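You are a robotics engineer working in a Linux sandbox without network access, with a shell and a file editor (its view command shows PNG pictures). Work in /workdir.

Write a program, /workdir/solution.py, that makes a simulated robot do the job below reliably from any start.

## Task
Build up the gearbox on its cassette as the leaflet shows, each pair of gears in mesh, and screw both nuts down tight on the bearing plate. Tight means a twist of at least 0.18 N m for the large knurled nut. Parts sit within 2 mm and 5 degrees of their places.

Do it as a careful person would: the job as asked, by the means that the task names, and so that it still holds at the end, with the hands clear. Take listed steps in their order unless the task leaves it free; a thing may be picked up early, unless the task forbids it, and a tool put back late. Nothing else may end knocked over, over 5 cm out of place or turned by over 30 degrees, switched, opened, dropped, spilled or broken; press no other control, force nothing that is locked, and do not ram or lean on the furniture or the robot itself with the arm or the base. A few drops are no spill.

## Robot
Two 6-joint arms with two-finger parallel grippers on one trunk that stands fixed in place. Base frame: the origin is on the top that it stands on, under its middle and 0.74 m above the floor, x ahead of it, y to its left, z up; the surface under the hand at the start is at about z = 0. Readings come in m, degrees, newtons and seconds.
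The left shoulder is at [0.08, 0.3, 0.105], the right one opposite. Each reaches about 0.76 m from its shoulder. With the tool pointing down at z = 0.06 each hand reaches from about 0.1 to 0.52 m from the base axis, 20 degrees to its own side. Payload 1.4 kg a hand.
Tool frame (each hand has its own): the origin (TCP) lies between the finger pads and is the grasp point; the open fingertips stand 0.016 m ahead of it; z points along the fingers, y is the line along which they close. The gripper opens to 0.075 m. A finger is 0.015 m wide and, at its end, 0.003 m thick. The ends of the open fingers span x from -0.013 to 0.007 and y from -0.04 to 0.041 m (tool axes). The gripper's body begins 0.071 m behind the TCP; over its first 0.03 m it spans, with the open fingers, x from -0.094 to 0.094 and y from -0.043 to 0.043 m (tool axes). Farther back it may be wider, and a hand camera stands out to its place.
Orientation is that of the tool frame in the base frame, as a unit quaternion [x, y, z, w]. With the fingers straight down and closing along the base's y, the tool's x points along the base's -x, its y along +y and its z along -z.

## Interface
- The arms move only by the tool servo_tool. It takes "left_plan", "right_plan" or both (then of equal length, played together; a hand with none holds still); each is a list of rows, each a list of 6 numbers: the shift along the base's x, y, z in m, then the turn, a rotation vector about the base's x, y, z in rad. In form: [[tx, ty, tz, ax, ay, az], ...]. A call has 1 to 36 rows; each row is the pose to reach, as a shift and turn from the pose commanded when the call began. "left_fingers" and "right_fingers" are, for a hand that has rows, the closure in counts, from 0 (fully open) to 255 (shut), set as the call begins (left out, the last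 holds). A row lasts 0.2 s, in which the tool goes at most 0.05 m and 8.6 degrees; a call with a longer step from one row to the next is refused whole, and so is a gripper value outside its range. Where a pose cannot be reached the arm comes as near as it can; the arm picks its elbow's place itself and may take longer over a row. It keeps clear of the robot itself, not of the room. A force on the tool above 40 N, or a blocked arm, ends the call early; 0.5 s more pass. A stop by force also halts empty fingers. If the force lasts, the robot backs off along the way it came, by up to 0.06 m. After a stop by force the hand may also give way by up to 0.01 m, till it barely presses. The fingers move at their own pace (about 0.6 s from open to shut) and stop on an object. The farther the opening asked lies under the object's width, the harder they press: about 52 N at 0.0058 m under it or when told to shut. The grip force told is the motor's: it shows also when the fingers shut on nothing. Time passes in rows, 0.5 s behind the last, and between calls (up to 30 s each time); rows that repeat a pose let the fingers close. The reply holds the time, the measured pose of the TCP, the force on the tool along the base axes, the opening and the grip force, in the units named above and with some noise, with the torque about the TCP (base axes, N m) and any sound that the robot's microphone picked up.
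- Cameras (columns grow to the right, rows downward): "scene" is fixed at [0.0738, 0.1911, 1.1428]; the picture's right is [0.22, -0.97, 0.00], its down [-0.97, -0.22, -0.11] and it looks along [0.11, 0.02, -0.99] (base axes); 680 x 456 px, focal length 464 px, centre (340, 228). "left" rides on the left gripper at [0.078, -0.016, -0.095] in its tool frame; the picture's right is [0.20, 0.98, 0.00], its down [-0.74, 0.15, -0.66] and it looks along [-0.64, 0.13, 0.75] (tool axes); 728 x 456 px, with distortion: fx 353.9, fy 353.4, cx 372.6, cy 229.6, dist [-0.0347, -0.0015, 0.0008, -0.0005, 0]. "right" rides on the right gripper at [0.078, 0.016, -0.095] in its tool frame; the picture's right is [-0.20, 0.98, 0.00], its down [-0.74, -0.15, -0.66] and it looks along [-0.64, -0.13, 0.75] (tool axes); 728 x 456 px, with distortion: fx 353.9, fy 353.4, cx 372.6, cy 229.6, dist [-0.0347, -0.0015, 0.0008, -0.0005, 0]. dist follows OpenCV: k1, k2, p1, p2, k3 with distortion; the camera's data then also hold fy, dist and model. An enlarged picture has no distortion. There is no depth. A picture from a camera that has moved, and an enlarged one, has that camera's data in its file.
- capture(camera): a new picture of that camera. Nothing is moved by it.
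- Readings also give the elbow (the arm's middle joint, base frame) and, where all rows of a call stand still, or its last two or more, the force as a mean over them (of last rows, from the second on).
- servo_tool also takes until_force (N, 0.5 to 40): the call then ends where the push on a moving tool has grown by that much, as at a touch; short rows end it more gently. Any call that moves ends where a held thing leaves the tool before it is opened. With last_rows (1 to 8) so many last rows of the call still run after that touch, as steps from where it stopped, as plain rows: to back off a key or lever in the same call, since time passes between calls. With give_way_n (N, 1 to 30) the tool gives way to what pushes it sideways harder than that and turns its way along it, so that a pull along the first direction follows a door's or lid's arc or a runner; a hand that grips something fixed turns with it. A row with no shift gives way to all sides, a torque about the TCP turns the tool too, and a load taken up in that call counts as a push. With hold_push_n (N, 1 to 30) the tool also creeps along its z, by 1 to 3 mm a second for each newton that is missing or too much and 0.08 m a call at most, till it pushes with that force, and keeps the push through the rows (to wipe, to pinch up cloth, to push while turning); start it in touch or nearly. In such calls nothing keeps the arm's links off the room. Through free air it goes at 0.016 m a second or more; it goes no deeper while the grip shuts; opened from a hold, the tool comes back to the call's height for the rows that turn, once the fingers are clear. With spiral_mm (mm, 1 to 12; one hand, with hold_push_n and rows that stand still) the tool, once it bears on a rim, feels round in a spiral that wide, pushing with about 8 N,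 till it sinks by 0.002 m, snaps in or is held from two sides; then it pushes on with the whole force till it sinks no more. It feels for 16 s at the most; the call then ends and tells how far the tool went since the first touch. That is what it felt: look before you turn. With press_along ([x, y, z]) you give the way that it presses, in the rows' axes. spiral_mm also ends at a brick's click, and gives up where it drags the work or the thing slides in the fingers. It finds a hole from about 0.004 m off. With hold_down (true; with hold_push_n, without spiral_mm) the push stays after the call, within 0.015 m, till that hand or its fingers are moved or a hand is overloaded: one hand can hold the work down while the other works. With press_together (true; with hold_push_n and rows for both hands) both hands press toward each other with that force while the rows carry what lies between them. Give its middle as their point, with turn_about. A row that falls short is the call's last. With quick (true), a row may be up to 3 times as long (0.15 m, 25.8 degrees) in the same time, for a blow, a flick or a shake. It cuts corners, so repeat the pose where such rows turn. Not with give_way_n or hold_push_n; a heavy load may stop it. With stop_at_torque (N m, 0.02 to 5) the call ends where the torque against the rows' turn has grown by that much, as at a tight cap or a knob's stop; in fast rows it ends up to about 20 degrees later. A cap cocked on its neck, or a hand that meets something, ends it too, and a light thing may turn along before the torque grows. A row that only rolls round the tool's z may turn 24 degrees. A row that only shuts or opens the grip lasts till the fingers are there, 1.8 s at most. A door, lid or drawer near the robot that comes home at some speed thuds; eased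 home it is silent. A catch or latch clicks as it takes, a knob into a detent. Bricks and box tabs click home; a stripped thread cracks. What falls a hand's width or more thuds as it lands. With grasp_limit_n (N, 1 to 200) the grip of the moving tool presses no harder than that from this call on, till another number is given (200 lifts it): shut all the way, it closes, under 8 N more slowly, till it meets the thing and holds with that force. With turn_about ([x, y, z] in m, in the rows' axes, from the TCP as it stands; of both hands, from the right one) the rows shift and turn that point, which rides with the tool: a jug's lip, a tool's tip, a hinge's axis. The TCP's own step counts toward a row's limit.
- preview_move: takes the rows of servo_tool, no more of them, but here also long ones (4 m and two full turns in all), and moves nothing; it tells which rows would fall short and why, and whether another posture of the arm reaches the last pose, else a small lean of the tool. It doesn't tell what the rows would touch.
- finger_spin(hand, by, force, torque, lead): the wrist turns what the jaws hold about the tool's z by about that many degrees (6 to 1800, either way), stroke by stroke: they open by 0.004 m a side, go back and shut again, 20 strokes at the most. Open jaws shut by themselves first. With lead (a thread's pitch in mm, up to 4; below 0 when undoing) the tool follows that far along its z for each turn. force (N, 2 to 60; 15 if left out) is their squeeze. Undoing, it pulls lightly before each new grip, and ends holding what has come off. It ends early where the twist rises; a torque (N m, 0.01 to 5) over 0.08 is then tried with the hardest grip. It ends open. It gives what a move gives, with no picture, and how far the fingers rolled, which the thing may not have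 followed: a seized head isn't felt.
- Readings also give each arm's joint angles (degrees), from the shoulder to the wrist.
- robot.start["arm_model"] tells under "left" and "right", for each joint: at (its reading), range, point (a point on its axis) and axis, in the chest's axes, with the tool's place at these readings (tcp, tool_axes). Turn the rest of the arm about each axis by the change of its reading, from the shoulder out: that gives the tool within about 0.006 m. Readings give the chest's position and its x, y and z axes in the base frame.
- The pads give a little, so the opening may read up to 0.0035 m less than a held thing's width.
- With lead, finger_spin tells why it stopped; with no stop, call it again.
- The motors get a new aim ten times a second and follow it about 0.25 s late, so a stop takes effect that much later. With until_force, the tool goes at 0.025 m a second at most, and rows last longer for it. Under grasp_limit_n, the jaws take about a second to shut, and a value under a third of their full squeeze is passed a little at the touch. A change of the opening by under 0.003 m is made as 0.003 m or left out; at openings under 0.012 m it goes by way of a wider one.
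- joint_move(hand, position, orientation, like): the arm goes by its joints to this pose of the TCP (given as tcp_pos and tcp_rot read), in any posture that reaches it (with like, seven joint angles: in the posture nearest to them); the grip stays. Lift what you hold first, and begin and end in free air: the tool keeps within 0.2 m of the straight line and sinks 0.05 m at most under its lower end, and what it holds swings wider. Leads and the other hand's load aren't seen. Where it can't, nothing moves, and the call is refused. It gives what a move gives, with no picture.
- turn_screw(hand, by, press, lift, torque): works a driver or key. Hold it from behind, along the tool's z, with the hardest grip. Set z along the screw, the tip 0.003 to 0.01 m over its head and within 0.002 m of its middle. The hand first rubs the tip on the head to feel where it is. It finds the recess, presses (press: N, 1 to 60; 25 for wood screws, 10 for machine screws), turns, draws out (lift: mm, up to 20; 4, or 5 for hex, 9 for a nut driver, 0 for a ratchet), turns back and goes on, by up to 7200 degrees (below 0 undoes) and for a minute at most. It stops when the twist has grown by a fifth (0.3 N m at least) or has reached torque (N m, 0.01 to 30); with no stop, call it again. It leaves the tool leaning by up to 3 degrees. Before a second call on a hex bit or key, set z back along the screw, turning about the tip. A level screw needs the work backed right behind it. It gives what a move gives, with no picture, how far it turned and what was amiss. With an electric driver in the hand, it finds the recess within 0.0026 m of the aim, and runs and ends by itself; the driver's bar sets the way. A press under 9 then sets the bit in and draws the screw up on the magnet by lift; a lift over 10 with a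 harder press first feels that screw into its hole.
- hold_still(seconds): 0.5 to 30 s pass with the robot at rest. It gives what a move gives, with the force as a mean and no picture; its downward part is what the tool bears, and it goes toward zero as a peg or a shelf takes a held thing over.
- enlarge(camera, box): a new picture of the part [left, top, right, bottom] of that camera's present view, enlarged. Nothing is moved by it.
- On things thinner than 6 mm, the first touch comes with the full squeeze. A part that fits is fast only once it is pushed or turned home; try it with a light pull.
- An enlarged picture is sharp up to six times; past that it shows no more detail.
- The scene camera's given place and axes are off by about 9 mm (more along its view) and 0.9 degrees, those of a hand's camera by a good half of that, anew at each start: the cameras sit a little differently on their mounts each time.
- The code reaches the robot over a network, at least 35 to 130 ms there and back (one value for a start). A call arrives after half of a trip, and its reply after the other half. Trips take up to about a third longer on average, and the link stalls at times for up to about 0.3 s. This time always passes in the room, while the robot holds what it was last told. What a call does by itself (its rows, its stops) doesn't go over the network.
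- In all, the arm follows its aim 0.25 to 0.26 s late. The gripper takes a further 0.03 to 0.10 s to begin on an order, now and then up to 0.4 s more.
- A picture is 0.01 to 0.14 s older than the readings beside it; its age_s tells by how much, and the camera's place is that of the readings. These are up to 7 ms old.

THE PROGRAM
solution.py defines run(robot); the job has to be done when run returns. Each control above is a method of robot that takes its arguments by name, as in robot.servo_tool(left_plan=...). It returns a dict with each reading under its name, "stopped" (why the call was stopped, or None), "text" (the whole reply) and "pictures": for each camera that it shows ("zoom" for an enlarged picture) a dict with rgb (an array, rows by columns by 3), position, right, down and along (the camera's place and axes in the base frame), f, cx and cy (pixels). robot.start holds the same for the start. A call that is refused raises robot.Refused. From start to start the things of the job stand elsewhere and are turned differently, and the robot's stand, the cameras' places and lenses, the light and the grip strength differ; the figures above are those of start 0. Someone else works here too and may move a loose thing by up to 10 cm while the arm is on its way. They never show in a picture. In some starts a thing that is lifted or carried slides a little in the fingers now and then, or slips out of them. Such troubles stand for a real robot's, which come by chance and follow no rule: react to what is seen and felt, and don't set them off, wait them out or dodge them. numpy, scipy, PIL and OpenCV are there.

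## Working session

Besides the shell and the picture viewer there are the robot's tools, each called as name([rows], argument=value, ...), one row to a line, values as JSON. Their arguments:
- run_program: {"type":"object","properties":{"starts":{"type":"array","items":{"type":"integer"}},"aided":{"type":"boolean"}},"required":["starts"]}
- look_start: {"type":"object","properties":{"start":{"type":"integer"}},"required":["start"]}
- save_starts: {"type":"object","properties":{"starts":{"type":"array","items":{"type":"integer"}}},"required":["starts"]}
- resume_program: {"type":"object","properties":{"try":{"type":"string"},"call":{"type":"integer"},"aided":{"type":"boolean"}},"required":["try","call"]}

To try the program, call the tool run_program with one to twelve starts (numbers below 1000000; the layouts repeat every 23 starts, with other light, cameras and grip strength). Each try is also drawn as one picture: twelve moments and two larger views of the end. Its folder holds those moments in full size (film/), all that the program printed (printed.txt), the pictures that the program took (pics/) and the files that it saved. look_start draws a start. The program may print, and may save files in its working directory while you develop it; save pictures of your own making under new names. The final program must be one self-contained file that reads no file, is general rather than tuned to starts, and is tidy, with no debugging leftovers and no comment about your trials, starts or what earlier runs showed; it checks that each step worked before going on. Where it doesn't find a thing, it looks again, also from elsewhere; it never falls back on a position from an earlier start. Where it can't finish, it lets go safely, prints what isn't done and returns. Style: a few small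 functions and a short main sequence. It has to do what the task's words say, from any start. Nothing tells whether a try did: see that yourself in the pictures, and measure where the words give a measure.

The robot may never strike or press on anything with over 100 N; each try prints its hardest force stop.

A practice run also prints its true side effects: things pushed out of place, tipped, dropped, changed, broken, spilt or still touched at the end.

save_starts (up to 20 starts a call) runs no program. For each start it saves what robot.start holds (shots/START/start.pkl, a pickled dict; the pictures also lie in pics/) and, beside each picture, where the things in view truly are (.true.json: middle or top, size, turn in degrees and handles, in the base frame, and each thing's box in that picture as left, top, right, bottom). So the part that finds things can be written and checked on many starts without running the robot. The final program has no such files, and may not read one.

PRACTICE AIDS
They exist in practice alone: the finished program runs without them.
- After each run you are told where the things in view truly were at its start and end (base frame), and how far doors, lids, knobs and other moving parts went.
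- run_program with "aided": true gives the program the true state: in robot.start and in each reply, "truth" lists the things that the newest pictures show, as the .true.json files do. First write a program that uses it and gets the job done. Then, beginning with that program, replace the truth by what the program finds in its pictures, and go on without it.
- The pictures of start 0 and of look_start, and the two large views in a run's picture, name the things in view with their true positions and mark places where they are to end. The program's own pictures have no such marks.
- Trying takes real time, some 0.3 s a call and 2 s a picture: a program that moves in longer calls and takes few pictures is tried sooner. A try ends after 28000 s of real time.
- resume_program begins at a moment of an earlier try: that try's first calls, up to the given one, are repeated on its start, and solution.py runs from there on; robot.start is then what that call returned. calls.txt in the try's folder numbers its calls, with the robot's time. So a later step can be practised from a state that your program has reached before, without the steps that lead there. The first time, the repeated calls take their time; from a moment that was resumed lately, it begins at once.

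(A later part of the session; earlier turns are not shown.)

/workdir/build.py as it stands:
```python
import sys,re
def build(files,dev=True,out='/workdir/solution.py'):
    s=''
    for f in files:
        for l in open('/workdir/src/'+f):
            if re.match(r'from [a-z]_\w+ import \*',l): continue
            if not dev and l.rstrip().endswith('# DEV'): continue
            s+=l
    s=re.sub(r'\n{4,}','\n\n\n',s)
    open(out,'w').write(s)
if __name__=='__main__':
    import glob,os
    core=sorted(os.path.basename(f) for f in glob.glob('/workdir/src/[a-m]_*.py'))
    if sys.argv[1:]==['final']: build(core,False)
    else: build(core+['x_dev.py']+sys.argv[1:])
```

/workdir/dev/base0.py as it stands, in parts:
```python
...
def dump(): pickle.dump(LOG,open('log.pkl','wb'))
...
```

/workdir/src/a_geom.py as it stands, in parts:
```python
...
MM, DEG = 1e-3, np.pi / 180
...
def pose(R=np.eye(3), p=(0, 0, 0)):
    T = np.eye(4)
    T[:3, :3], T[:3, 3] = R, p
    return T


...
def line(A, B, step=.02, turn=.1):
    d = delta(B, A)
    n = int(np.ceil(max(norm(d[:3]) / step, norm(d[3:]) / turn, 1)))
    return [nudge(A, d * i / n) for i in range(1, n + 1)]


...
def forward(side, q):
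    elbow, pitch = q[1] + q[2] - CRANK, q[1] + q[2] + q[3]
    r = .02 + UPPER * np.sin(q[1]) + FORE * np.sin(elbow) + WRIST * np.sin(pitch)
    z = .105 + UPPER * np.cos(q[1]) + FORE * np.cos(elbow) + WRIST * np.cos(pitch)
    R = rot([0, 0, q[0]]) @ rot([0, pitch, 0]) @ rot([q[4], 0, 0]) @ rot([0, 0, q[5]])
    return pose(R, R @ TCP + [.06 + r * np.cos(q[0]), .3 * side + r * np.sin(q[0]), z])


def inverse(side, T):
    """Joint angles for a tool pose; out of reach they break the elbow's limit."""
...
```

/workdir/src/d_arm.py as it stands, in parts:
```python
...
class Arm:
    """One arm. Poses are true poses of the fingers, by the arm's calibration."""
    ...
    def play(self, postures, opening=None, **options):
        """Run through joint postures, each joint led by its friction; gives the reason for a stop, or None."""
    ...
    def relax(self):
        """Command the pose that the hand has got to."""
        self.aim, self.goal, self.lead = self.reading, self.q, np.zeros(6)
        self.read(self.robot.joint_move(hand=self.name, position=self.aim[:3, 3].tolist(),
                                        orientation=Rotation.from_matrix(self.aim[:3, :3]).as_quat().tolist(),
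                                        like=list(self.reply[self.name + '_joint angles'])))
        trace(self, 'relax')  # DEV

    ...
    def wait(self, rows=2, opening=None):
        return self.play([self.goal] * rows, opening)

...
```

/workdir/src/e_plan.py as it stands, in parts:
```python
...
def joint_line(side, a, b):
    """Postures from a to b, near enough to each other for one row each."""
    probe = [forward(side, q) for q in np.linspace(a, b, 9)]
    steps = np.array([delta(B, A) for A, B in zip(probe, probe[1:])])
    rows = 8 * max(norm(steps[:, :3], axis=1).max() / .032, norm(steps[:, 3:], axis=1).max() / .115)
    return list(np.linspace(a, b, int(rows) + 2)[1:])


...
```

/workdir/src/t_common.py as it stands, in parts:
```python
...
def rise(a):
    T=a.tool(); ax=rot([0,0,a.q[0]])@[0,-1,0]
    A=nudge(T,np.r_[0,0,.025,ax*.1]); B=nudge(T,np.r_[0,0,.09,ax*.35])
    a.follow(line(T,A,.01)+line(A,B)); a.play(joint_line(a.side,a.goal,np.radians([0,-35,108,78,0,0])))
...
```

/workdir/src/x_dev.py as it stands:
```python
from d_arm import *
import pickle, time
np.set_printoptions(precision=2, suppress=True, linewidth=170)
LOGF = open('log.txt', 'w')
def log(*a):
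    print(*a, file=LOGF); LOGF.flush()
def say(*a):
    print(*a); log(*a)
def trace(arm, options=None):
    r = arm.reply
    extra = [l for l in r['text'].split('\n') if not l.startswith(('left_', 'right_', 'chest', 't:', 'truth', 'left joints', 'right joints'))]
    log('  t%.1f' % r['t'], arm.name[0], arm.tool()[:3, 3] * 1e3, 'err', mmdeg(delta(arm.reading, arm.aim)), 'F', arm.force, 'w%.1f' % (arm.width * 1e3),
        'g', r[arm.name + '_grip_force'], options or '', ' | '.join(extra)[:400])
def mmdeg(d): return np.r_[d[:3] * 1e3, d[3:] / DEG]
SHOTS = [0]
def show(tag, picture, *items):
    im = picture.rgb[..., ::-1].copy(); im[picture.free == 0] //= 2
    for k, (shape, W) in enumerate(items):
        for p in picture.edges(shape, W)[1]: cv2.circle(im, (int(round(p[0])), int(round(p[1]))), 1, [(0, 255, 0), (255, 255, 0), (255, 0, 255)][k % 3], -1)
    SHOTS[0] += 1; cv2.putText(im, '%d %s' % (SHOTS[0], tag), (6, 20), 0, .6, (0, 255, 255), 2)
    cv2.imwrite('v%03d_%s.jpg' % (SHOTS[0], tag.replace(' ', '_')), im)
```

```bash
cd /workdir/runs/022_start7 && head -40 log.txt | cut -c1-220; grep -E "^(stroke|nut|back)" log.txt | cut -c1-300; tail -4 log.txt | cut -c1-400
```

```text
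  t400.8 l [311.  105.  168.6] err [ 0.1  0.1 -0.2  0.   0.   0. ] F [0.4 0.2 0. ] w46.7 g 0.0 relax 
  t401.6 r [ 184.3 -405.9  377.2] err [ 0.    0.1   0.    0.1  -0.04  0.05] F [-0.8  0.8  0.2] w74.9 g 0.0 relax 
===== nut
stroke 1.0003150750429188 0.0 138.0 150.0
  t408.2 l [425.57  94.63  54.57] err [ 2.13 -4.68  4.39 -1.16 -0.74 -0.83] F [ 1.1 -2.1  1.2] w41.6 g 0.0 {'left_fingers': 114} 
  t409.2 l [425.39  94.63  54.4 ] err [ 1.93 -4.68  4.19 -1.   -0.68 -0.83] F [ 0.7 -1.7  1.7] w41.6 g 0.0  
found nut 0.48 [ 1.16  2.98 -0.62 -0.01 -0.02  0.  ]
  t410.1 l [426.13  97.51  52.57] err [-2.02 -3.3  -3.8   0.03  0.7  -0.03] F [ 6.2 -3.3  1.3] w41.6 g 0.0  
  t411.6 l [425.13  98.36  27.42] err [-3.02 -2.24 -4.12  0.04  0.97  0.06] F [ 2.5 -2.3  0.7] w41.6 g 0.1  
  t412.6 l [427.09  97.2   25.31] err [-2.   -2.87 -2.13  0.03  0.89  0.09] F [ 2.7 -1.7  0. ] w41.6 g 0.0  
  t413.8 l [426.12  98.84  17.83] err [-1.94 -2.05 -3.4   0.18  0.94  0.08] F [ 2.2 -1.3 -0.3] w41.6 g 0.0  
   miss [-0.21  0.48 -1.56  0.17  0.1  -0.07]
  t414.7 l [424.75  99.33  18.68] err [-3.42  1.19 -9.63  1.06  1.05 -0.54] F [ 0.7 -1.3 -1.9] w41.6 g 0.0  
   miss [-1.59  0.97 -0.7   0.26  0.3   0.04]
  t415.7 l [430.38  95.77  22.68] err [-3.08  0.57 -6.14  0.85  0.96  0.21] F [-0.8  1.  -0.6] w41.6 g 0.0  
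   miss [ 4.04 -2.59  3.29 -0.7  -1.    0.06]
  t416.7 l [424.65  99.92  18.01] err [ 1.62 -4.03  5.24 -0.76 -0.78  0.06] F [-0.7  1.2 -0.3] w41.6 g 0.0  
   miss [-1.69  1.56 -1.37  0.3   0.41  0.04]
at grasp [-1.69  1.56 -1.37  0.3   0.41  0.04]
  t418.4 l [424.27 100.31  17.85] err [ 1.22 -3.63  5.04 -0.67 -0.57  0.05] F [-2.6  0.8  1. ] w23.7 g 54.0 {'left_fingers': 255} 
  t419.6 l [425.61  99.58  52.53] err [-2.81 -0.95 -9.34  0.43  1.22  0.16] F [-1.7  0.5 -2. ] w23.7 g 53.5  
in hand 0.55 [-0.74 -0.13  1.84  0.01  0.29  0.  ]
  t423.9 l [300.4  174.62 157.  ] err [ 1.66 -2.69  3.7  -0.54 -1.15 -0.89] F [-0.4 -0.4  0.5] w23.7 g 54.0  
  t424.9 l [300.5  174.62 157.  ] err [ 1.76 -2.69  3.7  -0.55 -1.15 -0.74] F [ 0.3 -0.5 -0.1] w23.7 g 54.2  
in hand 0.54 [-0.14  0.    0.13 -0.01 -0.43  0.  ]
plate 0.8504503667110102 [-0.04  1.48  0.08 -0.02 -0.    0.05]
  t426.1 l [298.77 176.39 151.65] err [ 0.53 -1.16 -3.78  0.69  0.69 -0.08] F [ 1.9 -1.3  0. ] w23.7 g 53.7  
  t427.0 l [298.55 176.4  151.57] err [-0.56 -1.06 -2.55  0.83  0.29 -0.69] F [ 2.7 -1.1  1.1] w23.7 g 54.0  
  t428.0 l [300.11 177.54 147.1 ] err [-0.26 -0.02  2.05  0.3  -0.6  -0.18] F [-0.3 -0.1 -0.2] w23.7 g 53.8  
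   miss [ 0.8   0.96  0.1  -0.24  0.05  0.13]
  t428.9 l [299.95 176.3  147.67] err [ 1.29  0.03 -2.95 -0.03  0.73 -0.04] F [ 2.4  0.  -0.3] w23.7 g 53.7  
   miss [ 0.63 -0.28  0.66 -0.09 -0.27 -0.23]
  t429.9 l [299.19 175.82 146.33] err [ 0.6  -0.3   1.94 -0.3  -0.47 -0.22] F [-1.2  0.7 -0.8] w23.7 g 53.8  
   miss [-0.12 -0.76 -0.67  0.13  0.07 -0.24]
  t430.9 l [299.66 176.39 146.72] err [ 1.23 -0.45 -4.04  0.67  0.52 -0.49] F [-0.6  0.1  0. ] w23.7 g 54.2  
   miss [ 0.35 -0.19 -0.29  0.02  0.03  0.02]
above [ 0.35 -0.19  8.21  0.02  0.03  0.02]
  t432.0 l [300.22 176.69 145.7 ] err [ 1.51 -0.05 -0.15  0.5   0.07 -0.36] F [ 4.8 -2.1  2.6] w23.7 g 54.1  
down None [ 0.9   0.11  7.19 -0.2  -0.57  0.14]
in hand 0.57 [ 0.7   0.   -0.03 -0.37  0.03 -0.  ]
stroke 1.0003150750429188 0.0 138.0 150.0
stroke 0 None [0.32, 0.3, -0.08] [-0.14, -0.24, 0.07] [-0.44 -2.05  1.88 -0.73  0.15  1.03]
nut 0.526580913084258 [-0.37 -2.02  6.84  0.01 -0.09 -0.  ]
back [-0.24 -0.14  2.91 -0.37 -0.37 -0.2 ]
stroke 1 None [0.09, 0.06, -0.05] [-0.01, 0.05, 0.1] [-0.77 -1.65  4.61 -1.19 -0.29  0.84]
nut 0.5409066461265275 [-0.52 -2.05  5.99  0.   -0.09  0.  ]
back [-0.24 -0.04  3.05 -0.37 -0.37 -0.1 ]
stroke 2 None [0.09, 0.11, -0.06] [-0.02, 0.38, 0.06] [-0.39 -1.64  4.81 -1.3  -0.52  0.68]
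nut 0.5179626298061862 [-0.15 -2.15  5.6  -0.04 -0.13 -0.  ]
back [-0.14 -0.33  3.84 -0.37 -0.38 -0.1 ]
stroke 3 None [0.08, 0.1, 0.02] [0.16, 0.24, 0.05] [-0.3  -1.45  5.51 -1.36 -0.25  0.43]
nut 0.5069338182565302 [-0.18 -2.16  4.87 -0.08 -0.03 -0.  ]
back [-0.45  0.35  2.59 -0.42 -0.27 -0.1 ]
stroke 4 None [0.11, 0.02, -0.06] [-0.07, 0.18, 0.03] [-0.47 -1.64  4.47 -1.19 -0.28  0.52]
nut 0.2866228640957086 [-0.5   0.09  6.6  -0.02 -0.13  0.  ]
back [-0.24 -0.33  2.85 -0.37 -0.37 -0.2 ]
stroke 5 None [0.03, 0.09, -0.03] [-0.03, 0.25, 0.03] [-0.47 -1.47  4.86 -1.18 -0.11  0.43]
nut 0.5239075651053028 [-0.29 -2.14  4.   -0.08 -0.04  0.  ]
back [-1.02 -0.01  2.47 -0.27 -0.33 -0.36]
stroke 6 None [0.15, 0.05, -0.06] [0.01, 0.4, 0.09] [-0.35 -1.34  4.67 -1.03 -0.29  0.51]
nut 0.3093982398454633 [-0.47 -0.25  5.57 -0.03 -0.27  0.  ]
back [-0.44  0.06  2.49 -0.42 -0.27 -0.2 ]
stroke 7 None [0.03, 0.07, -0.04] [-0.06, 0.4, 0.03] [-0.36 -1.75  4.79 -1.18 -0.12  0.52]
nut 0.35339065988764556 [-0.3  -0.77  4.67  0.35 -0.08 -0.  ]
back [-0.74 -0.32  3.55 -0.43 -0.52 -0.46]
stroke 8 None [0.07, -0.01, -0.01] [0.1, 0.36, 0.07] [-0.46 -1.84  5.56 -1.19 -0.27  0.19]
nut 0.37982092558700636 [-0.09 -0.76  4.05  0.45 -0.17 -0.  ]
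back [-0.81 -0.8   2.57 -0.31 -0.49  0.  ]
stroke 9 None [0.08, -0.02, -0.03] [-0.02, 0.42, 0.08] [-0.46 -1.33  4.5  -1.05 -0.46  0.68]
nut 0.3901919639645684 [-0.35 -1.06  3.13  0.47  0.02 -0.  ]
back [-0.72 -0.61  2.8  -0.53 -0.31 -0.46]
stroke 10 None [-0.05, -0.1, -0.06] [-0.06, 0.34, 0.06] [-0.25 -1.43  4.64 -1.04 -0.3   0.59]
nut 0.5002431610752127 [-0.16 -2.25  1.58 -0.   -0.06 -0.  ]
back [-0.21 -0.5   2.88 -0.27 -0.32 -0.46]
stroke 11 None [-0.01, 0.07, -0.04] [-0.08, -0.11, 0.08] [-0.43 -1.43  4.42 -1.    0.02  0.84]
nut 0.5244842770581667 [-0.41 -2.42  0.89 -0.03 -0.01 -0.  ]
back [-0.72 -0.4   2.74 -0.37 -0.38 -0.2 ]
stroke 12 stopped in row 24 (left hand): the torque grew by the amount asked; the commanded pose is now the measured one [0.14, 0.11, -0.07] [-0.02, 0.11, -0.01] [-0.41 -1.05  4.64 -1.19 -0.08 13.18]
nut 0.4136231285886196 [-0.02 -1.55  0.41  0.   -0.06  0.  ]
  t608.5 l [301.45 179.02 141.58] err [ 1.67  0.31  1.39 -0.45  1.15 13.46] F [-0.3 -0.4 -0.2] w23.4 g 53.9 {'stop_at_torque': 0.25} stopped in row 24 (left hand): the torque grew by the amount asked; the commanded pose is now the measured one
  t609.3 l [301.64 179.22 141.58] err [0.2 0.2 0.  0.  0.  0. ] F [0.9 0.5 0.7] w23.4 g 54.0 relax 
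stroke 12 stopped in row 24 (left hand): the torque grew by the amount asked; the commanded pose is now the measured one [0.14, 0.11, -0.07] [-0.02, 0.11, -0.01] [-0.41 -1.05  4.64 -1.19 -0.08 13.18]
nut 0.4136231285886196 [-0.02 -1.55  0.41  0.   -0.06  0.  ]
```

```bash
cd /workdir
cat > src/t_5.py <<'E'
def run(robot):
    a=Arm(robot,'left'); rise(a); a.drag*=0; out=[]
    for q0 in ([0,5,80,80,0,0],[10,28,45,75,10,40]):
        q0=np.radians(q0); a.play(joint_line(1,a.goal,q0)); a.wait(4); x=0
        for d in [.15]*5+[-.15]*14+[.15]*14+[-.3]*7+[.3]*6:
            x+=d; a.play([q0+x*DEG]); out.append((q0,x,a.q,a.reply['left_joint angles'],a.force,a.reply['t']))
        for k in range(3): a.wait(4); out.append((q0,x,a.q,a.reply['left_joint angles'],a.force,a.reply['t']))
    pickle.dump(out,open('stair.pkl','wb'))
E
python3 build.py t_common.py t_5.py
```

```text
(no output)
```

run_program(starts=[7,11,30], aided=true)

```text
start 7: the program ran to its end; ended at 90 s after 104 calls; force stops 0; side effects: none; picture: runs/023_start7/film.png
truly, at the start (base frame, m): ball bearing middle [0.213, 0.077, 0.005], turned -178.0 degrees; ball bearing middle [0.187, 0.273, 0.005], turned -10.0 degrees; input shaft middle [0.269, 0.276, 0.054], turned -60.0 degrees; output shaft middle [0.419, 0.247, 0.059], turned -123.0 degrees; white banded output gear middle [0.193, 0.166, 0.01], turned 27.0 degrees; yellow banded output gear middle [0.335, -0.134, 0.01], turned -174.0 degrees; yellow banded input gear middle [0.406, 0.164, 0.01], turned 168.0 degrees; red banded output gear middle [0.421, -0.025, 0.01], turned -127.0 degrees; red banded input gear middle [0.456, 0.461, 0.01], turned 146.0 degrees; blue banded output gear middle [0.321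, -0.266, 0.01], turned 167.0 degrees; blue banded input gear middle [0.254, 0.491, 0.01], turned 2.0 degrees; bearing plate middle [0.214, -0.015, 0.006], turned 171.0 degrees; large knurled nut middle [0.436, 0.091, 0.008], turned -129.0 degrees; large knurled nut middle [0.469, -0.136, 0.008], turned 156.0 degrees; shaft block middle [0.434, 0.27, 0.012], turned -123.0 degrees; gearbox leaflet middle [0.631, 0.108, 0.133], turned -90.0 degrees
truly, at the end (base frame, m): ball bearing middle [0.213, 0.077, 0.005], turned -178.0 degrees; ball bearing middle [0.187, 0.273, 0.005], turned -10.0 degrees; input shaft middle [0.269, 0.276, 0.054], turned -60.0 degrees; output shaft middle [0.419, 0.247, 0.059], turned -123.0 degrees; white banded output gear middle [0.193, 0.166, 0.01], turned 27.0 degrees; yellow banded output gear middle [0.335, -0.134, 0.01], turned -174.0 degrees; yellow banded input gear middle [0.406, 0.164, 0.01], turned 168.0 degrees; red banded output gear middle [0.421, -0.025, 0.01], turned -127.0 degrees; red banded input gear middle [0.456, 0.461, 0.01], turned 146.0 degrees; blue banded output gear middle [0.321, -0.266, 0.01], turned 167.0 degrees; blue banded input gear middle [0.254, 0.491, 0.01], turned 2.0 degrees; bearing plate middle [0.214, -0.015, 0.006], turned 171.0 degrees; large knurled nut middle [0.436, 0.091, 0.008], turned -129.0 degrees; large knurled nut middle [0.469, -0.136, 0.008], turned 156.0 degrees; shaft block middle [0.434, 0.27, 0.012], turned -123.0 degrees; ignition module middle [0.377, 0.598, 0.031], turned -90.0 degrees

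start 11: the program ran to its end; ended at 92 s after 104 calls; force stops 0; side effects: none; picture: runs/023_start11/film.png
truly, at the start (base frame, m): ball bearing middle [0.17, 0.019, 0.005], turned -136.0 degrees; ball bearing middle [0.364, 0.436, 0.005], turned -158.0 degrees; input shaft middle [0.479, 0.423, 0.054], turned -99.0 degrees; output shaft middle [0.386, 0.296, 0.059], turned -102.0 degrees; white banded output gear middle [0.31, -0.002, 0.01], turned 86.0 degrees; yellow banded output gear middle [0.307, -0.191, 0.01], turned -165.0 degrees; yellow banded input gear middle [0.164, 0.253, 0.01], turned -31.0 degrees; red banded output gear middle [0.428, 0.142, 0.01], turned -84.0 degrees; red banded input gear middle [0.436, 0.552, 0.01], turned -53.0 degrees; blue banded output gear middle [0.181, 0.158, 0.01], turned 10.0 degrees; blue banded input gear middle [0.18, 0.339, 0.01], turned 117.0 degrees; bearing plate middle [0.415, -0.053, 0.006], turned -111.0 degrees; large knurled nut middle [0.118, 0.454, 0.008], turned -91.0 degrees; large knurled nut middle [0.411, 0.225, 0.008], turned -109.0 degrees; shaft block middle [0.391, 0.323, 0.012], turned -102.0 degrees; gearbox leaflet middle [0.601, 0.178, 0.133], turned -89.0 degrees
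truly, at the end (base frame, m): ball bearing middle [0.17, 0.019, 0.005], turned -136.0 degrees; ball bearing middle [0.364, 0.436, 0.005], turned -158.0 degrees; input shaft middle [0.479, 0.423, 0.054], turned -99.0 degrees; output shaft middle [0.386, 0.296, 0.059], turned -102.0 degrees; white banded output gear middle [0.31, -0.002, 0.01], turned 86.0 degrees; yellow banded output gear middle [0.307, -0.191, 0.01], turned -165.0 degrees; red banded output gear middle [0.428, 0.142, 0.01], turned -84.0 degrees; red banded input gear middle [0.436, 0.552, 0.01], turned -53.0 degrees; blue banded output gear middle [0.181, 0.158, 0.01], turned 10.0 degrees; blue banded input gear middle [0.18, 0.339, 0.01], turned 117.0 degrees; bearing plate middle [0.415, -0.053, 0.006], turned -111.0 degrees; large knurled nut middle [0.118, 0.454, 0.008], turned -91.0 degrees; large knurled nut middle [0.411, 0.225, 0.008], turned -109.0 degrees; shaft block middle [0.391, 0.323, 0.012], turned -102.0 degrees; gearbox leaflet middle [0.601, 0.178, 0.133], turned -89.0 degrees; ignition module middle [0.377, 0.648, 0.031], turned -90.0 degrees

start 30: the program ran to its end; ended at 93 s after 104 calls; force stops 0; side effects: none; picture: runs/023_start30/film.png
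truly, at the start (base frame, m): ball bearing middle [0.213, 0.077, 0.005], turned -178.0 degrees; ball bearing middle [0.187, 0.273, 0.005], turned -10.0 degrees; input shaft middle [0.269, 0.276, 0.054], turned -60.0 degrees; output shaft middle [0.419, 0.247, 0.059], turned -123.0 degrees; white banded output gear middle [0.193, 0.166, 0.01], turned 27.0 degrees; yellow banded output gear middle [0.335, -0.134, 0.01], turned -174.0 degrees; yellow banded input gear middle [0.406, 0.164, 0.01], turned 168.0 degrees; red banded output gear middle [0.421, -0.025, 0.01], turned -127.0 degrees; red banded input gear middle [0.456, 0.461, 0.01], turned 146.0 degrees; blue banded output gear middle [0.321, -0.266, 0.01], turned 167.0 degrees; blue banded input gear middle [0.254, 0.491, 0.01], turned 2.0 degrees; bearing plate middle [0.214, -0.015, 0.006], turned 171.0 degrees; large knurled nut middle [0.436, 0.091, 0.008], turned -129.0 degrees; large knurled nut middle [0.469, -0.136, 0.008], turned 156.0 degrees; shaft block middle [0.434, 0.27, 0.012], turned -123.0 degrees; gearbox leaflet middle [0.631, 0.108, 0.133], turned -90.0 degrees
truly, at the end (base frame, m): ball bearing middle [0.213, 0.077, 0.005], turned -178.0 degrees; ball bearing middle [0.187, 0.273, 0.005], turned -10.0 degrees; input shaft middle [0.269, 0.276, 0.054], turned -60.0 degrees; output shaft middle [0.419, 0.247, 0.059], turned -123.0 degrees; white banded output gear middle [0.193, 0.166, 0.01], turned 27.0 degrees; yellow banded output gear middle [0.335, -0.134, 0.01], turned -174.0 degrees; yellow banded input gear middle [0.406, 0.164, 0.01], turned 168.0 degrees; red banded output gear middle [0.421, -0.025, 0.01], turned -127.0 degrees; red banded input gear middle [0.456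, 0.461, 0.01], turned 146.0 degrees; blue banded output gear middle [0.321, -0.266, 0.01], turned 167.0 degrees; blue banded input gear middle [0.254, 0.491, 0.01], turned 2.0 degrees; bearing plate middle [0.214, -0.015, 0.006], turned 171.0 degrees; large knurled nut middle [0.436, 0.091, 0.008], turned -129.0 degrees; large knurled nut middle [0.469, -0.136, 0.008], turned 156.0 degrees; shaft block middle [0.434, 0.27, 0.012], turned -123.0 degrees; ignition module middle [0.377, 0.598, 0.031], turned -90.0 degrees
```

```bash
cd /workdir && cat > dev/s1.py <<'E'
import pickle,numpy as np,cv2,glob
im=np.full((3*330,6*300,3),255,np.uint8)
for r,f in enumerate(sorted(glob.glob('/workdir/runs/02[345]*/stair.pkl'))):
    o=pickle.load(open(f,'rb')); n=len(o)//2
    for j in range(6):
        c=np.array([150+300*j,165+330*r])
        for v in (-1,-.5,0,.5,1):
            cv2.line(im,(c[0]-140,int(c[1]+v*100)),(c[0]+140,int(c[1]+v*100)),(220,220,220)); cv2.line(im,(int(c[0]+v*100),c[1]-140),(int(c[0]+v*100),c[1]+140),(220,220,220))
        cv2.line(im,tuple(c+[-140,140]),tuple(c+[140,-140]),(180,180,180))
        for k,col in enumerate(((255,0,0),(0,0,255))):
            P=np.array([(x*100,-np.degrees(q[j]-q0[j])*100) for q0,x,q,*_ in o[k*n:k*n+n]])+c
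            cv2.polylines(im,[P.astype(np.int32)],False,col,1,cv2.LINE_AA)
            for p in P: cv2.circle(im,tuple(p.astype(int)),2,col,-1)
cv2.imwrite('/workdir/view/a.png',im)
E
python3 dev/s1.py
```

```text
(no output)
```

View /workdir/view/a.png

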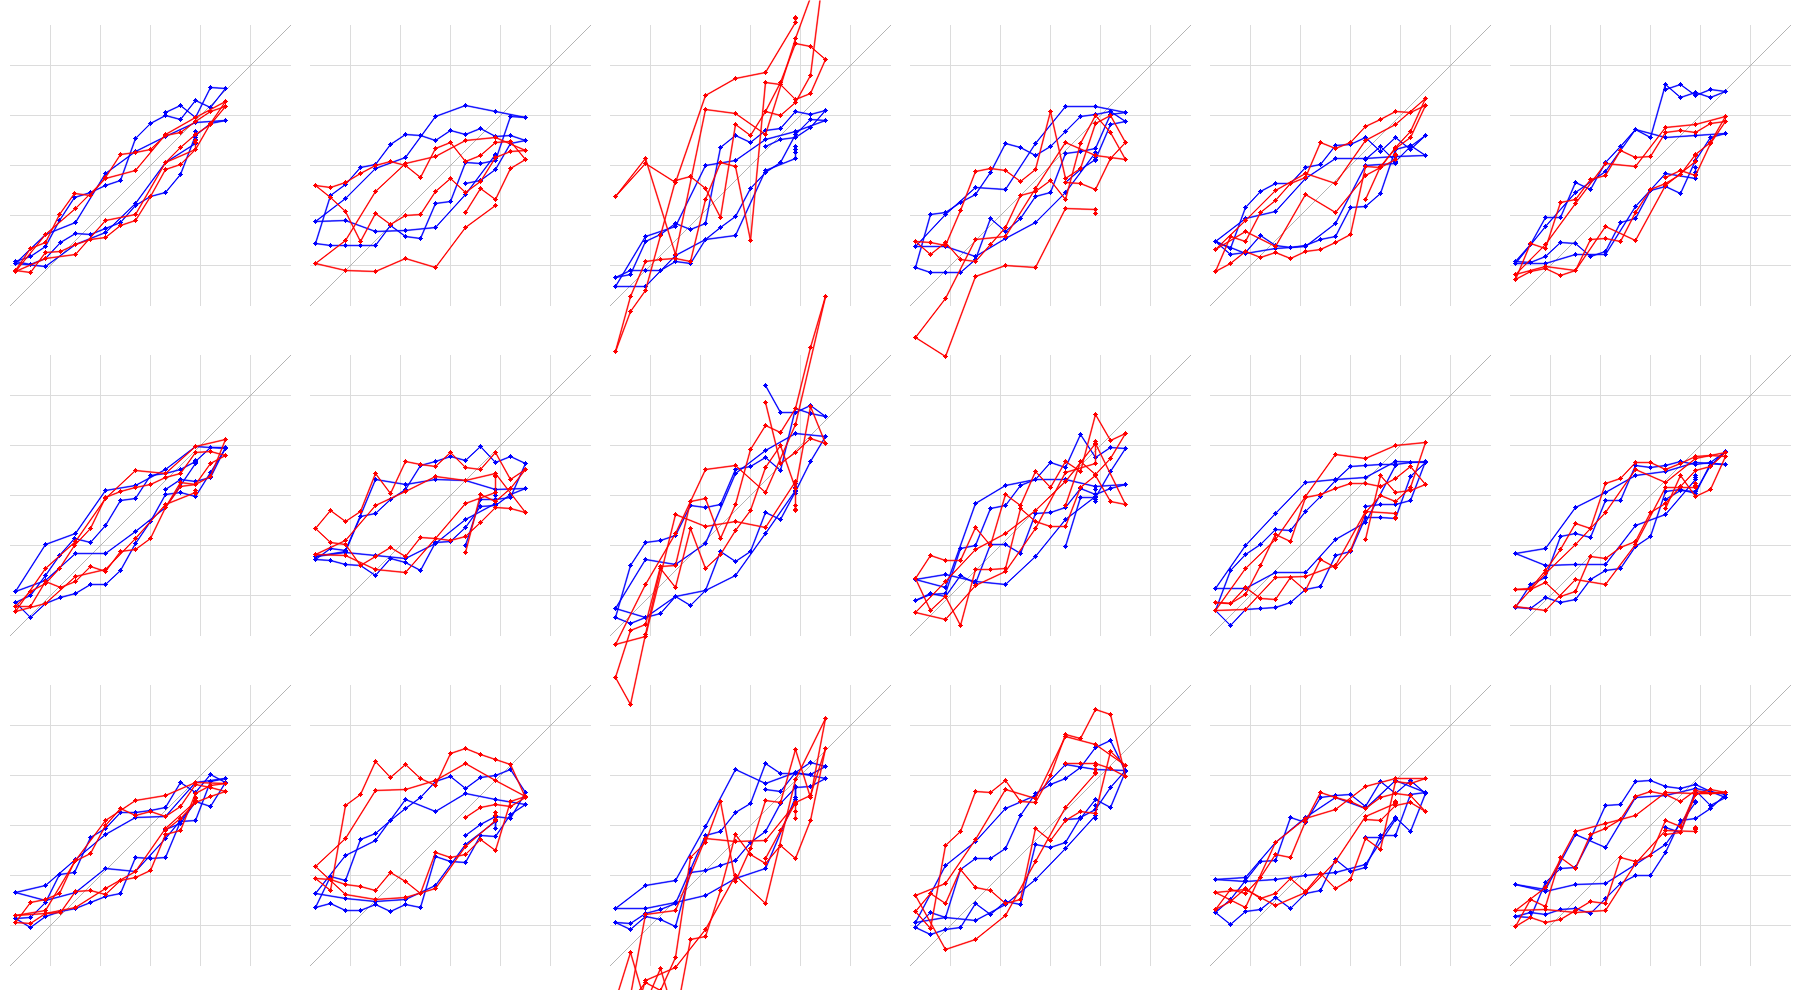

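```bash
cd /workdir && cat > dev/s2.py <<'E'
import sys; sys.path[:0]=['/workdir/src']
from a_geom import *
import pickle,glob
np.set_printoptions(precision=3,suppress=True,linewidth=170)
O=[x for f in sorted(glob.glob('/workdir/runs/023*/stair.pkl')) for x in pickle.load(open(f,'rb'))]
Q=np.array([o[2] for o in O])/DEG; J=np.array([o[3] for o in O])
for i in range(0,len(O),49): print(Q[i:i+49].mean(0),J[i:i+49].mean(0))
LL=pickle.load(open('/workdir/runs/009_start7/log.pkl','rb')); print(LL[0].keys())
for s in (0,8):
  st=pickle.load(open(f'/workdir/shots/{s}/start.pkl','rb'))
  for h,sd in(('left',1),('right',-1)):
    T=pose(Rotation.from_quat(st[h+'_tcp_rot']).as_matrix(),st[h+'_tcp_pos']); print(inverse(sd,T)/DEG,st[h+'_joint angles'],st[h+'_tcp_rot'])
E
python3 dev/s2.py; grep -n "joint" dev/base0.py | head
```

```text
[-0.137  4.893 79.745 79.838 -0.252 -0.14 ] [ 0.131  4.878  0.    79.784 79.812 90.241  0.122]
[ 9.808 27.741 45.21  74.612  9.788 39.732] [ -9.812  27.712   0.     45.282  74.571  80.204 -39.731]
[-0.233  4.803 79.793 79.75  -0.287 -0.22 ] [ 0.237  4.798  0.    79.827 79.737 90.28   0.214]
[ 9.739 27.857 44.846 74.79   9.652 39.774] [ -9.733  27.835   0.     44.912  74.749  80.347 -39.78 ]
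[-0.197  4.831 79.852 79.83  -0.192 -0.172] [ 0.188  4.833  0.    79.884 79.796 90.188  0.176]
[ 9.8   28.006 44.485 75.063  9.845 39.796] [ -9.804  27.988   0.     44.533  75.041  80.167 -39.8  ]
dict_keys(['pic', 'q', 'T', 'aim', 'hand', 'truth', 'tag', 'width'])
[-0.52  25.336 76.47  79.221  0.469 -0.63 ] [0.5, 25.3, 0.0, 76.6, 79.1, 89.5, 0.6] [-0.001, 1.0, -0.004, -0.009]
[ 0.52  26.382 73.649 81.8   -0.36   0.514] [0.5, 26.3, 0.0, 73.7, 81.7, 89.5, 0.5] [0.0, 1.0, 0.003, -0.016]
[62.12  21.79  83.261 74.699 -0.263 61.662] [-62.1, 21.7, 0.0, 83.4, 74.6, 90.2, -61.7] [-0.004, 1.0, 0.003, -0.001]
[ 0.508 26.156 73.865 81.465 -0.36   0.732] [0.5, 26.2, 0.0, 73.8, 81.5, 89.6, 0.7] [0.002, 1.0, 0.003, -0.013]
33:def joints(side,deg):
44:        s.q=joints(s.side,r[n+'_joint angles']); s.F=np.array(r[n+'_ft_force']); s.width=r[n+'_grip_width']
```

```bash
cd /workdir && sed -n 30,37p dev/base0.py; cat > dev/s1.py <<'E'
import sys; sys.path[:0]=['/workdir/src']
from a_geom import *
import pickle,glob
im=np.full((3*330,6*300,3),255,np.uint8)
def fuse(q,J):
    j=np.array([-J[0],J[1],J[3],J[4],90-J[5],-J[6]])*DEG; p=forward(1,q)[:3,3]
    Jc=np.array([forward(1,j+1e-5*e)[:3,3]-forward(1,j)[:3,3] for e in np.eye(6)]).T/1e-5
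    r=p-forward(1,j)[:3,3]; R.append(r*1e3)
    return j+Jc.T@np.linalg.solve(Jc@Jc.T+.15**2*np.eye(3)*.3,r)
R=[]
for r,f in enumerate(sorted(glob.glob('/workdir/runs/02[345]*/stair.pkl'))):
    o=pickle.load(open(f,'rb')); n=len(o)//2; o=[(q0,x,fuse(q,J)) for q0,x,q,J,*_ in o]
    for j in range(6):
        c=np.array([150+300*j,165+330*r])
        for v in (-1,-.5,0,.5,1):
            cv2.line(im,(c[0]-140,int(c[1]+v*100)),(c[0]+140,int(c[1]+v*100)),(220,220,220)); cv2.line(im,(int(c[0]+v*100),c[1]-140),(int(c[0]+v*100),c[1]+140),(220,220,220))
        cv2.line(im,tuple(c+[-140,140]),tuple(c+[140,-140]),(180,180,180))
        for k,col in enumerate(((255,0,0),(0,0,255))):
            P=np.array([(x*100,-np.degrees(q[j]-q0[j])*100) for q0,x,q,*_ in o[k*n:k*n+n]])+c
            cv2.polylines(im,[P.astype(np.int32)],False,col,1,cv2.LINE_AA)
            for p in P: cv2.circle(im,tuple(p.astype(int)),2,col,-1)
cv2.imwrite('/workdir/view/a.png',im); R=np.array(R).reshape(6,-1,3); print(R.mean(1).round(2),R.std(1).round(2))
E
python3 dev/s1.py
```

```text
    return np.array([yaw,s,b+CRANK,t-s-b-CRANK,a,roll])
def margin(q):
    return -1 if q is None else min((q-LO).min(),(HI-q).min(),q[2]-CRANK-.25)
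def joints(side,deg):
    d=np.radians(deg); return np.array([-side*d[0],d[1],d[3],d[4],side*(np.pi/2-d[5]),-side*d[6]])
def down(p,yaw=0,lean=0,heading=0):
    return pose(rz(heading)@ry(-lean)@rz(yaw-heading)@ry(np.pi),p)
LOG=[]
[[ 0.03 -0.01  0.09]
 [ 0.03  0.    0.1 ]
 [ 0.05  0.04  0.12]
 [-0.01  0.05  0.12]
 [-0.06 -0.03  0.13]
 [ 0.05 -0.06  0.08]] [[0.16 0.2  0.24]
 [0.16 0.27 0.29]
 [0.18 0.19 0.17]
 [0.17 0.24 0.28]
 [0.23 0.24 0.22]
 [0.18 0.24 0.28]]
```

View /workdir/view/a.png

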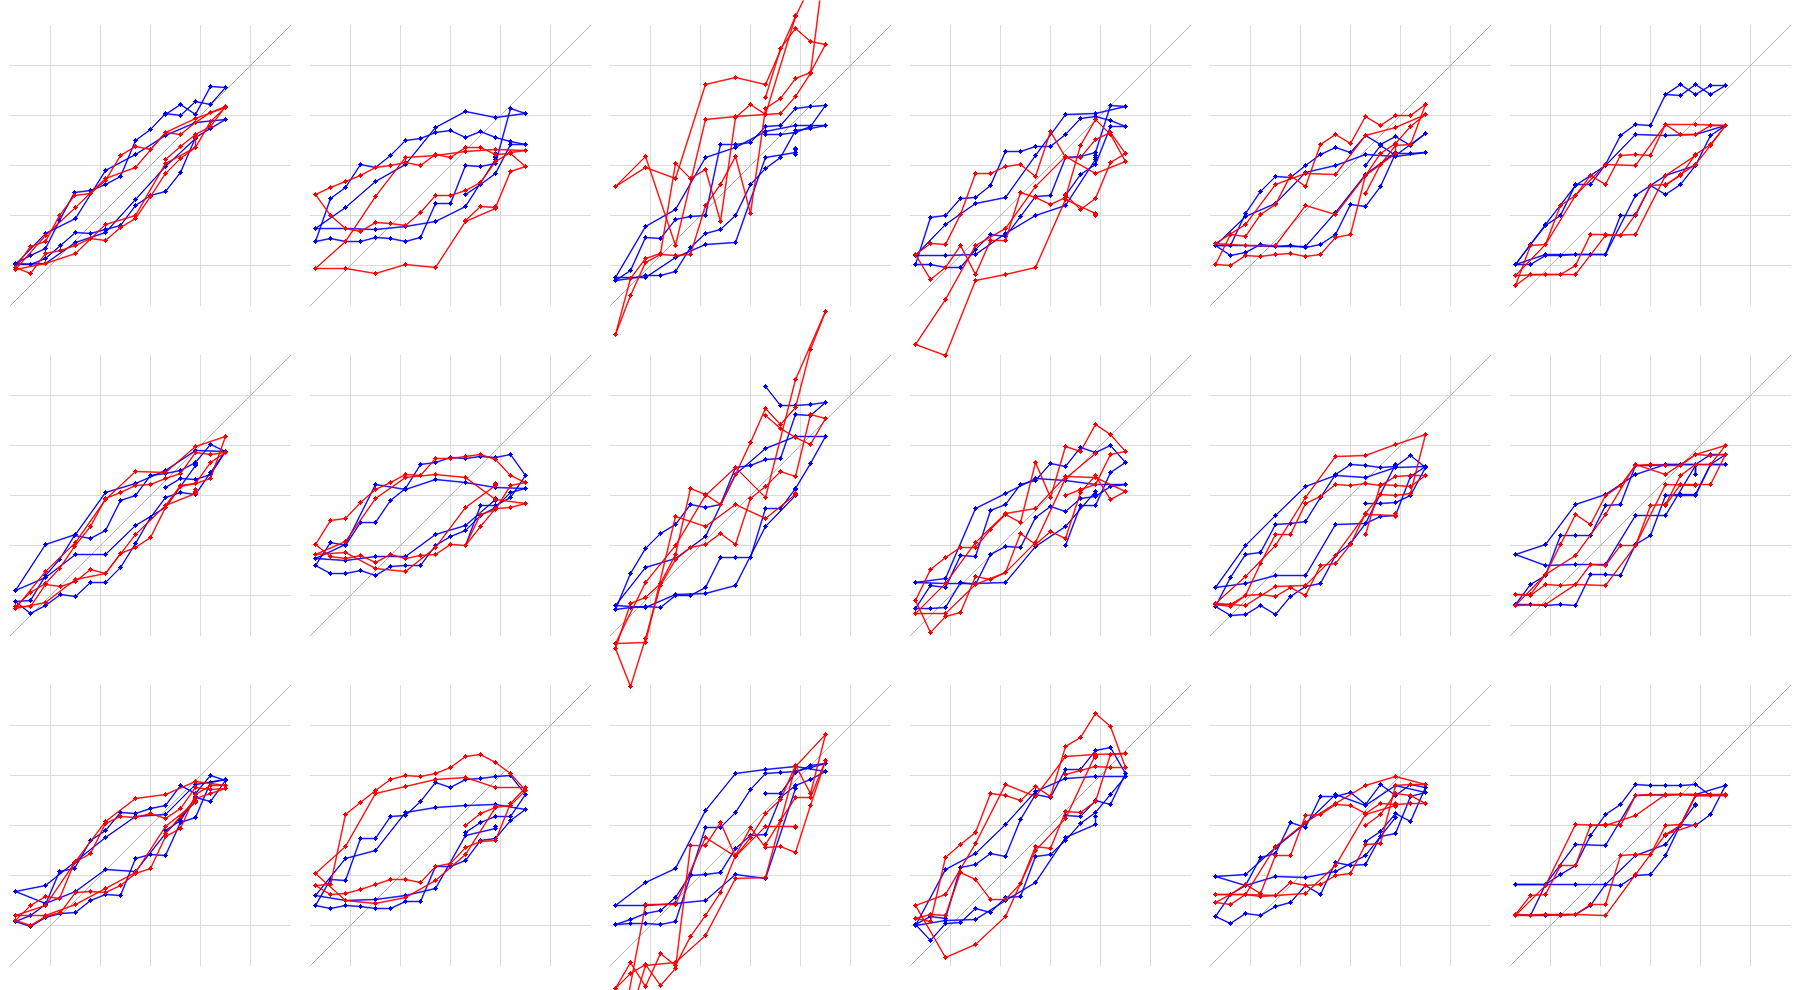

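```bash
cd /workdir && cat > src/t_5.py <<'E'
def run(robot):
    a=Arm(robot,'left'); rise(a); a.drag*=0; out=[]
    for q0 in ([0,5,80,80,0,0],[10,28,45,75,10,40]):
        q0=np.radians(q0); a.play(joint_line(1,a.goal,q0)); a.wait(4); x=0
        for d in [.15]*5+[-.15]*14+[.15]*14+[-.3]*7+[.3]*6:
            x+=d; a.reading=forward(1,q0+x*DEG); a.q=q0+x*DEG; a.relax(); out.append((q0,x,a.q,a.reply['left_joint angles'],a.force,a.reply['t']))
        for k in range(3): a.wait(4); out.append((q0,x,a.q,a.reply['left_joint angles'],a.force,a.reply['t']))
    pickle.dump(out,open('stair.pkl','wb'))
E
python3 build.py t_common.py t_5.py; sed -i 's/02\[345\]\*/024*/' dev/s1.py
```

```text
(no output)
```

run_program(starts=[7,11], aided=true)

```text
start 7: the program ran to its end; ended at 89 s after 104 calls; force stops 0; side effects: none; picture: runs/024_start7/film.png
truly, at the start (base frame, m): ball bearing middle [0.213, 0.077, 0.005], turned -178.0 degrees; ball bearing middle [0.187, 0.273, 0.005], turned -10.0 degrees; input shaft middle [0.269, 0.276, 0.054], turned -60.0 degrees; output shaft middle [0.419, 0.247, 0.059], turned -123.0 degrees; white banded output gear middle [0.193, 0.166, 0.01], turned 27.0 degrees; yellow banded output gear middle [0.335, -0.134, 0.01], turned -174.0 degrees; yellow banded input gear middle [0.406, 0.164, 0.01], turned 168.0 degrees; red banded output gear middle [0.421, -0.025, 0.01], turned -127.0 degrees; red banded input gear middle [0.456, 0.461, 0.01], turned 146.0 degrees; blue banded output gear middle [0.321, -0.266, 0.01], turned 167.0 degrees; blue banded input gear middle [0.254, 0.491, 0.01], turned 2.0 degrees; bearing plate middle [0.214, -0.015, 0.006], turned 171.0 degrees; large knurled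 nut middle [0.436, 0.091, 0.008], turned -129.0 degrees; large knurled nut middle [0.469, -0.136, 0.008], turned 156.0 degrees; shaft block middle [0.434, 0.27, 0.012], turned -123.0 degrees; gearbox leaflet middle [0.631, 0.108, 0.133], turned -90.0 degrees
truly, at the end (base frame, m): ball bearing middle [0.213, 0.077, 0.005], turned -178.0 degrees; ball bearing middle [0.187, 0.273, 0.005], turned -10.0 degrees; input shaft middle [0.269, 0.276, 0.054], turned -60.0 degrees; output shaft middle [0.419, 0.247, 0.059], turned -123.0 degrees; white banded output gear middle [0.193, 0.166, 0.01], turned 27.0 degrees; yellow banded output gear middle [0.335, -0.134, 0.01], turned -174.0 degrees; yellow banded input gear middle [0.406, 0.164, 0.01], turned 168.0 degrees; red banded output gear middle [0.421, -0.025, 0.01], turned -127.0 degrees; red banded input gear middle [0.456, 0.461, 0.01], turned 146.0 degrees; blue banded output gear middle [0.321, -0.266, 0.01], turned 167.0 degrees; blue banded input gear middle [0.254, 0.491, 0.01], turned 2.0 degrees; bearing plate middle [0.214, -0.015, 0.006], turned 171.0 degrees; large knurled nut middle [0.436, 0.091, 0.008], turned -129.0 degrees; large knurled nut middle [0.469, -0.136, 0.008], turned 156.0 degrees; shaft block middle [0.434, 0.27, 0.012], turned -123.0 degrees; ignition module middle [0.377, 0.598, 0.031], turned -90.0 degrees

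start 11: the program ran to its end; ended at 90 s after 104 calls; force stops 0; side effects: none; picture: runs/024_start11/film.png
truly, at the start (base frame, m): ball bearing middle [0.17, 0.019, 0.005], turned -136.0 degrees; ball bearing middle [0.364, 0.436, 0.005], turned -158.0 degrees; input shaft middle [0.479, 0.423, 0.054], turned -99.0 degrees; output shaft middle [0.386, 0.296, 0.059], turned -102.0 degrees; white banded output gear middle [0.31, -0.002, 0.01], turned 86.0 degrees; yellow banded output gear middle [0.307, -0.191, 0.01], turned -165.0 degrees; yellow banded input gear middle [0.164, 0.253, 0.01], turned -31.0 degrees; red banded output gear middle [0.428, 0.142, 0.01], turned -84.0 degrees; red banded input gear middle [0.436, 0.552, 0.01], turned -53.0 degrees; blue banded output gear middle [0.181, 0.158, 0.01], turned 10.0 degrees; blue banded input gear middle [0.18, 0.339, 0.01], turned 117.0 degrees; bearing plate middle [0.415, -0.053, 0.006], turned -111.0 degrees; large knurled nut middle [0.118, 0.454, 0.008], turned -91.0 degrees; large knurled nut middle [0.411, 0.225, 0.008], turned -109.0 degrees; shaft block middle [0.391, 0.323, 0.012], turned -102.0 degrees; gearbox leaflet middle [0.601, 0.178, 0.133], turned -89.0 degrees
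truly, at the end (base frame, m): ball bearing middle [0.17, 0.019, 0.005], turned -136.0 degrees; ball bearing middle [0.364, 0.436, 0.005], turned -158.0 degrees; input shaft middle [0.479, 0.423, 0.054], turned -99.0 degrees; output shaft middle [0.386, 0.296, 0.059], turned -102.0 degrees; white banded output gear middle [0.31, -0.002, 0.01], turned 86.0 degrees; yellow banded output gear middle [0.307, -0.191, 0.01], turned -165.0 degrees; red banded output gear middle [0.428, 0.142, 0.01], turned -84.0 degrees; red banded input gear middle [0.436, 0.552, 0.01], turned -53.0 degrees; blue banded output gear middle [0.181, 0.158, 0.01], turned 10.0 degrees; blue banded input gear middle [0.18, 0.339, 0.01], turned 117.0 degrees; bearing plate middle [0.415, -0.053, 0.006], turned -111.0 degrees; large knurled nut middle [0.118, 0.454, 0.008], turned -91.0 degrees; large knurled nut middle [0.411, 0.225, 0.008], turned -109.0 degrees; shaft block middle [0.391, 0.323, 0.012], turned -102.0 degrees; gearbox leaflet middle [0.601, 0.178, 0.133], turned -89.0 degrees; ignition module middle [0.377, 0.648, 0.031], turned -90.0 degrees
```

```bash
cd /workdir && sed -i 's/R=np.array(R).reshape.*//' dev/s1.py && python3 dev/s1.py
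```

```text
(no output)
```

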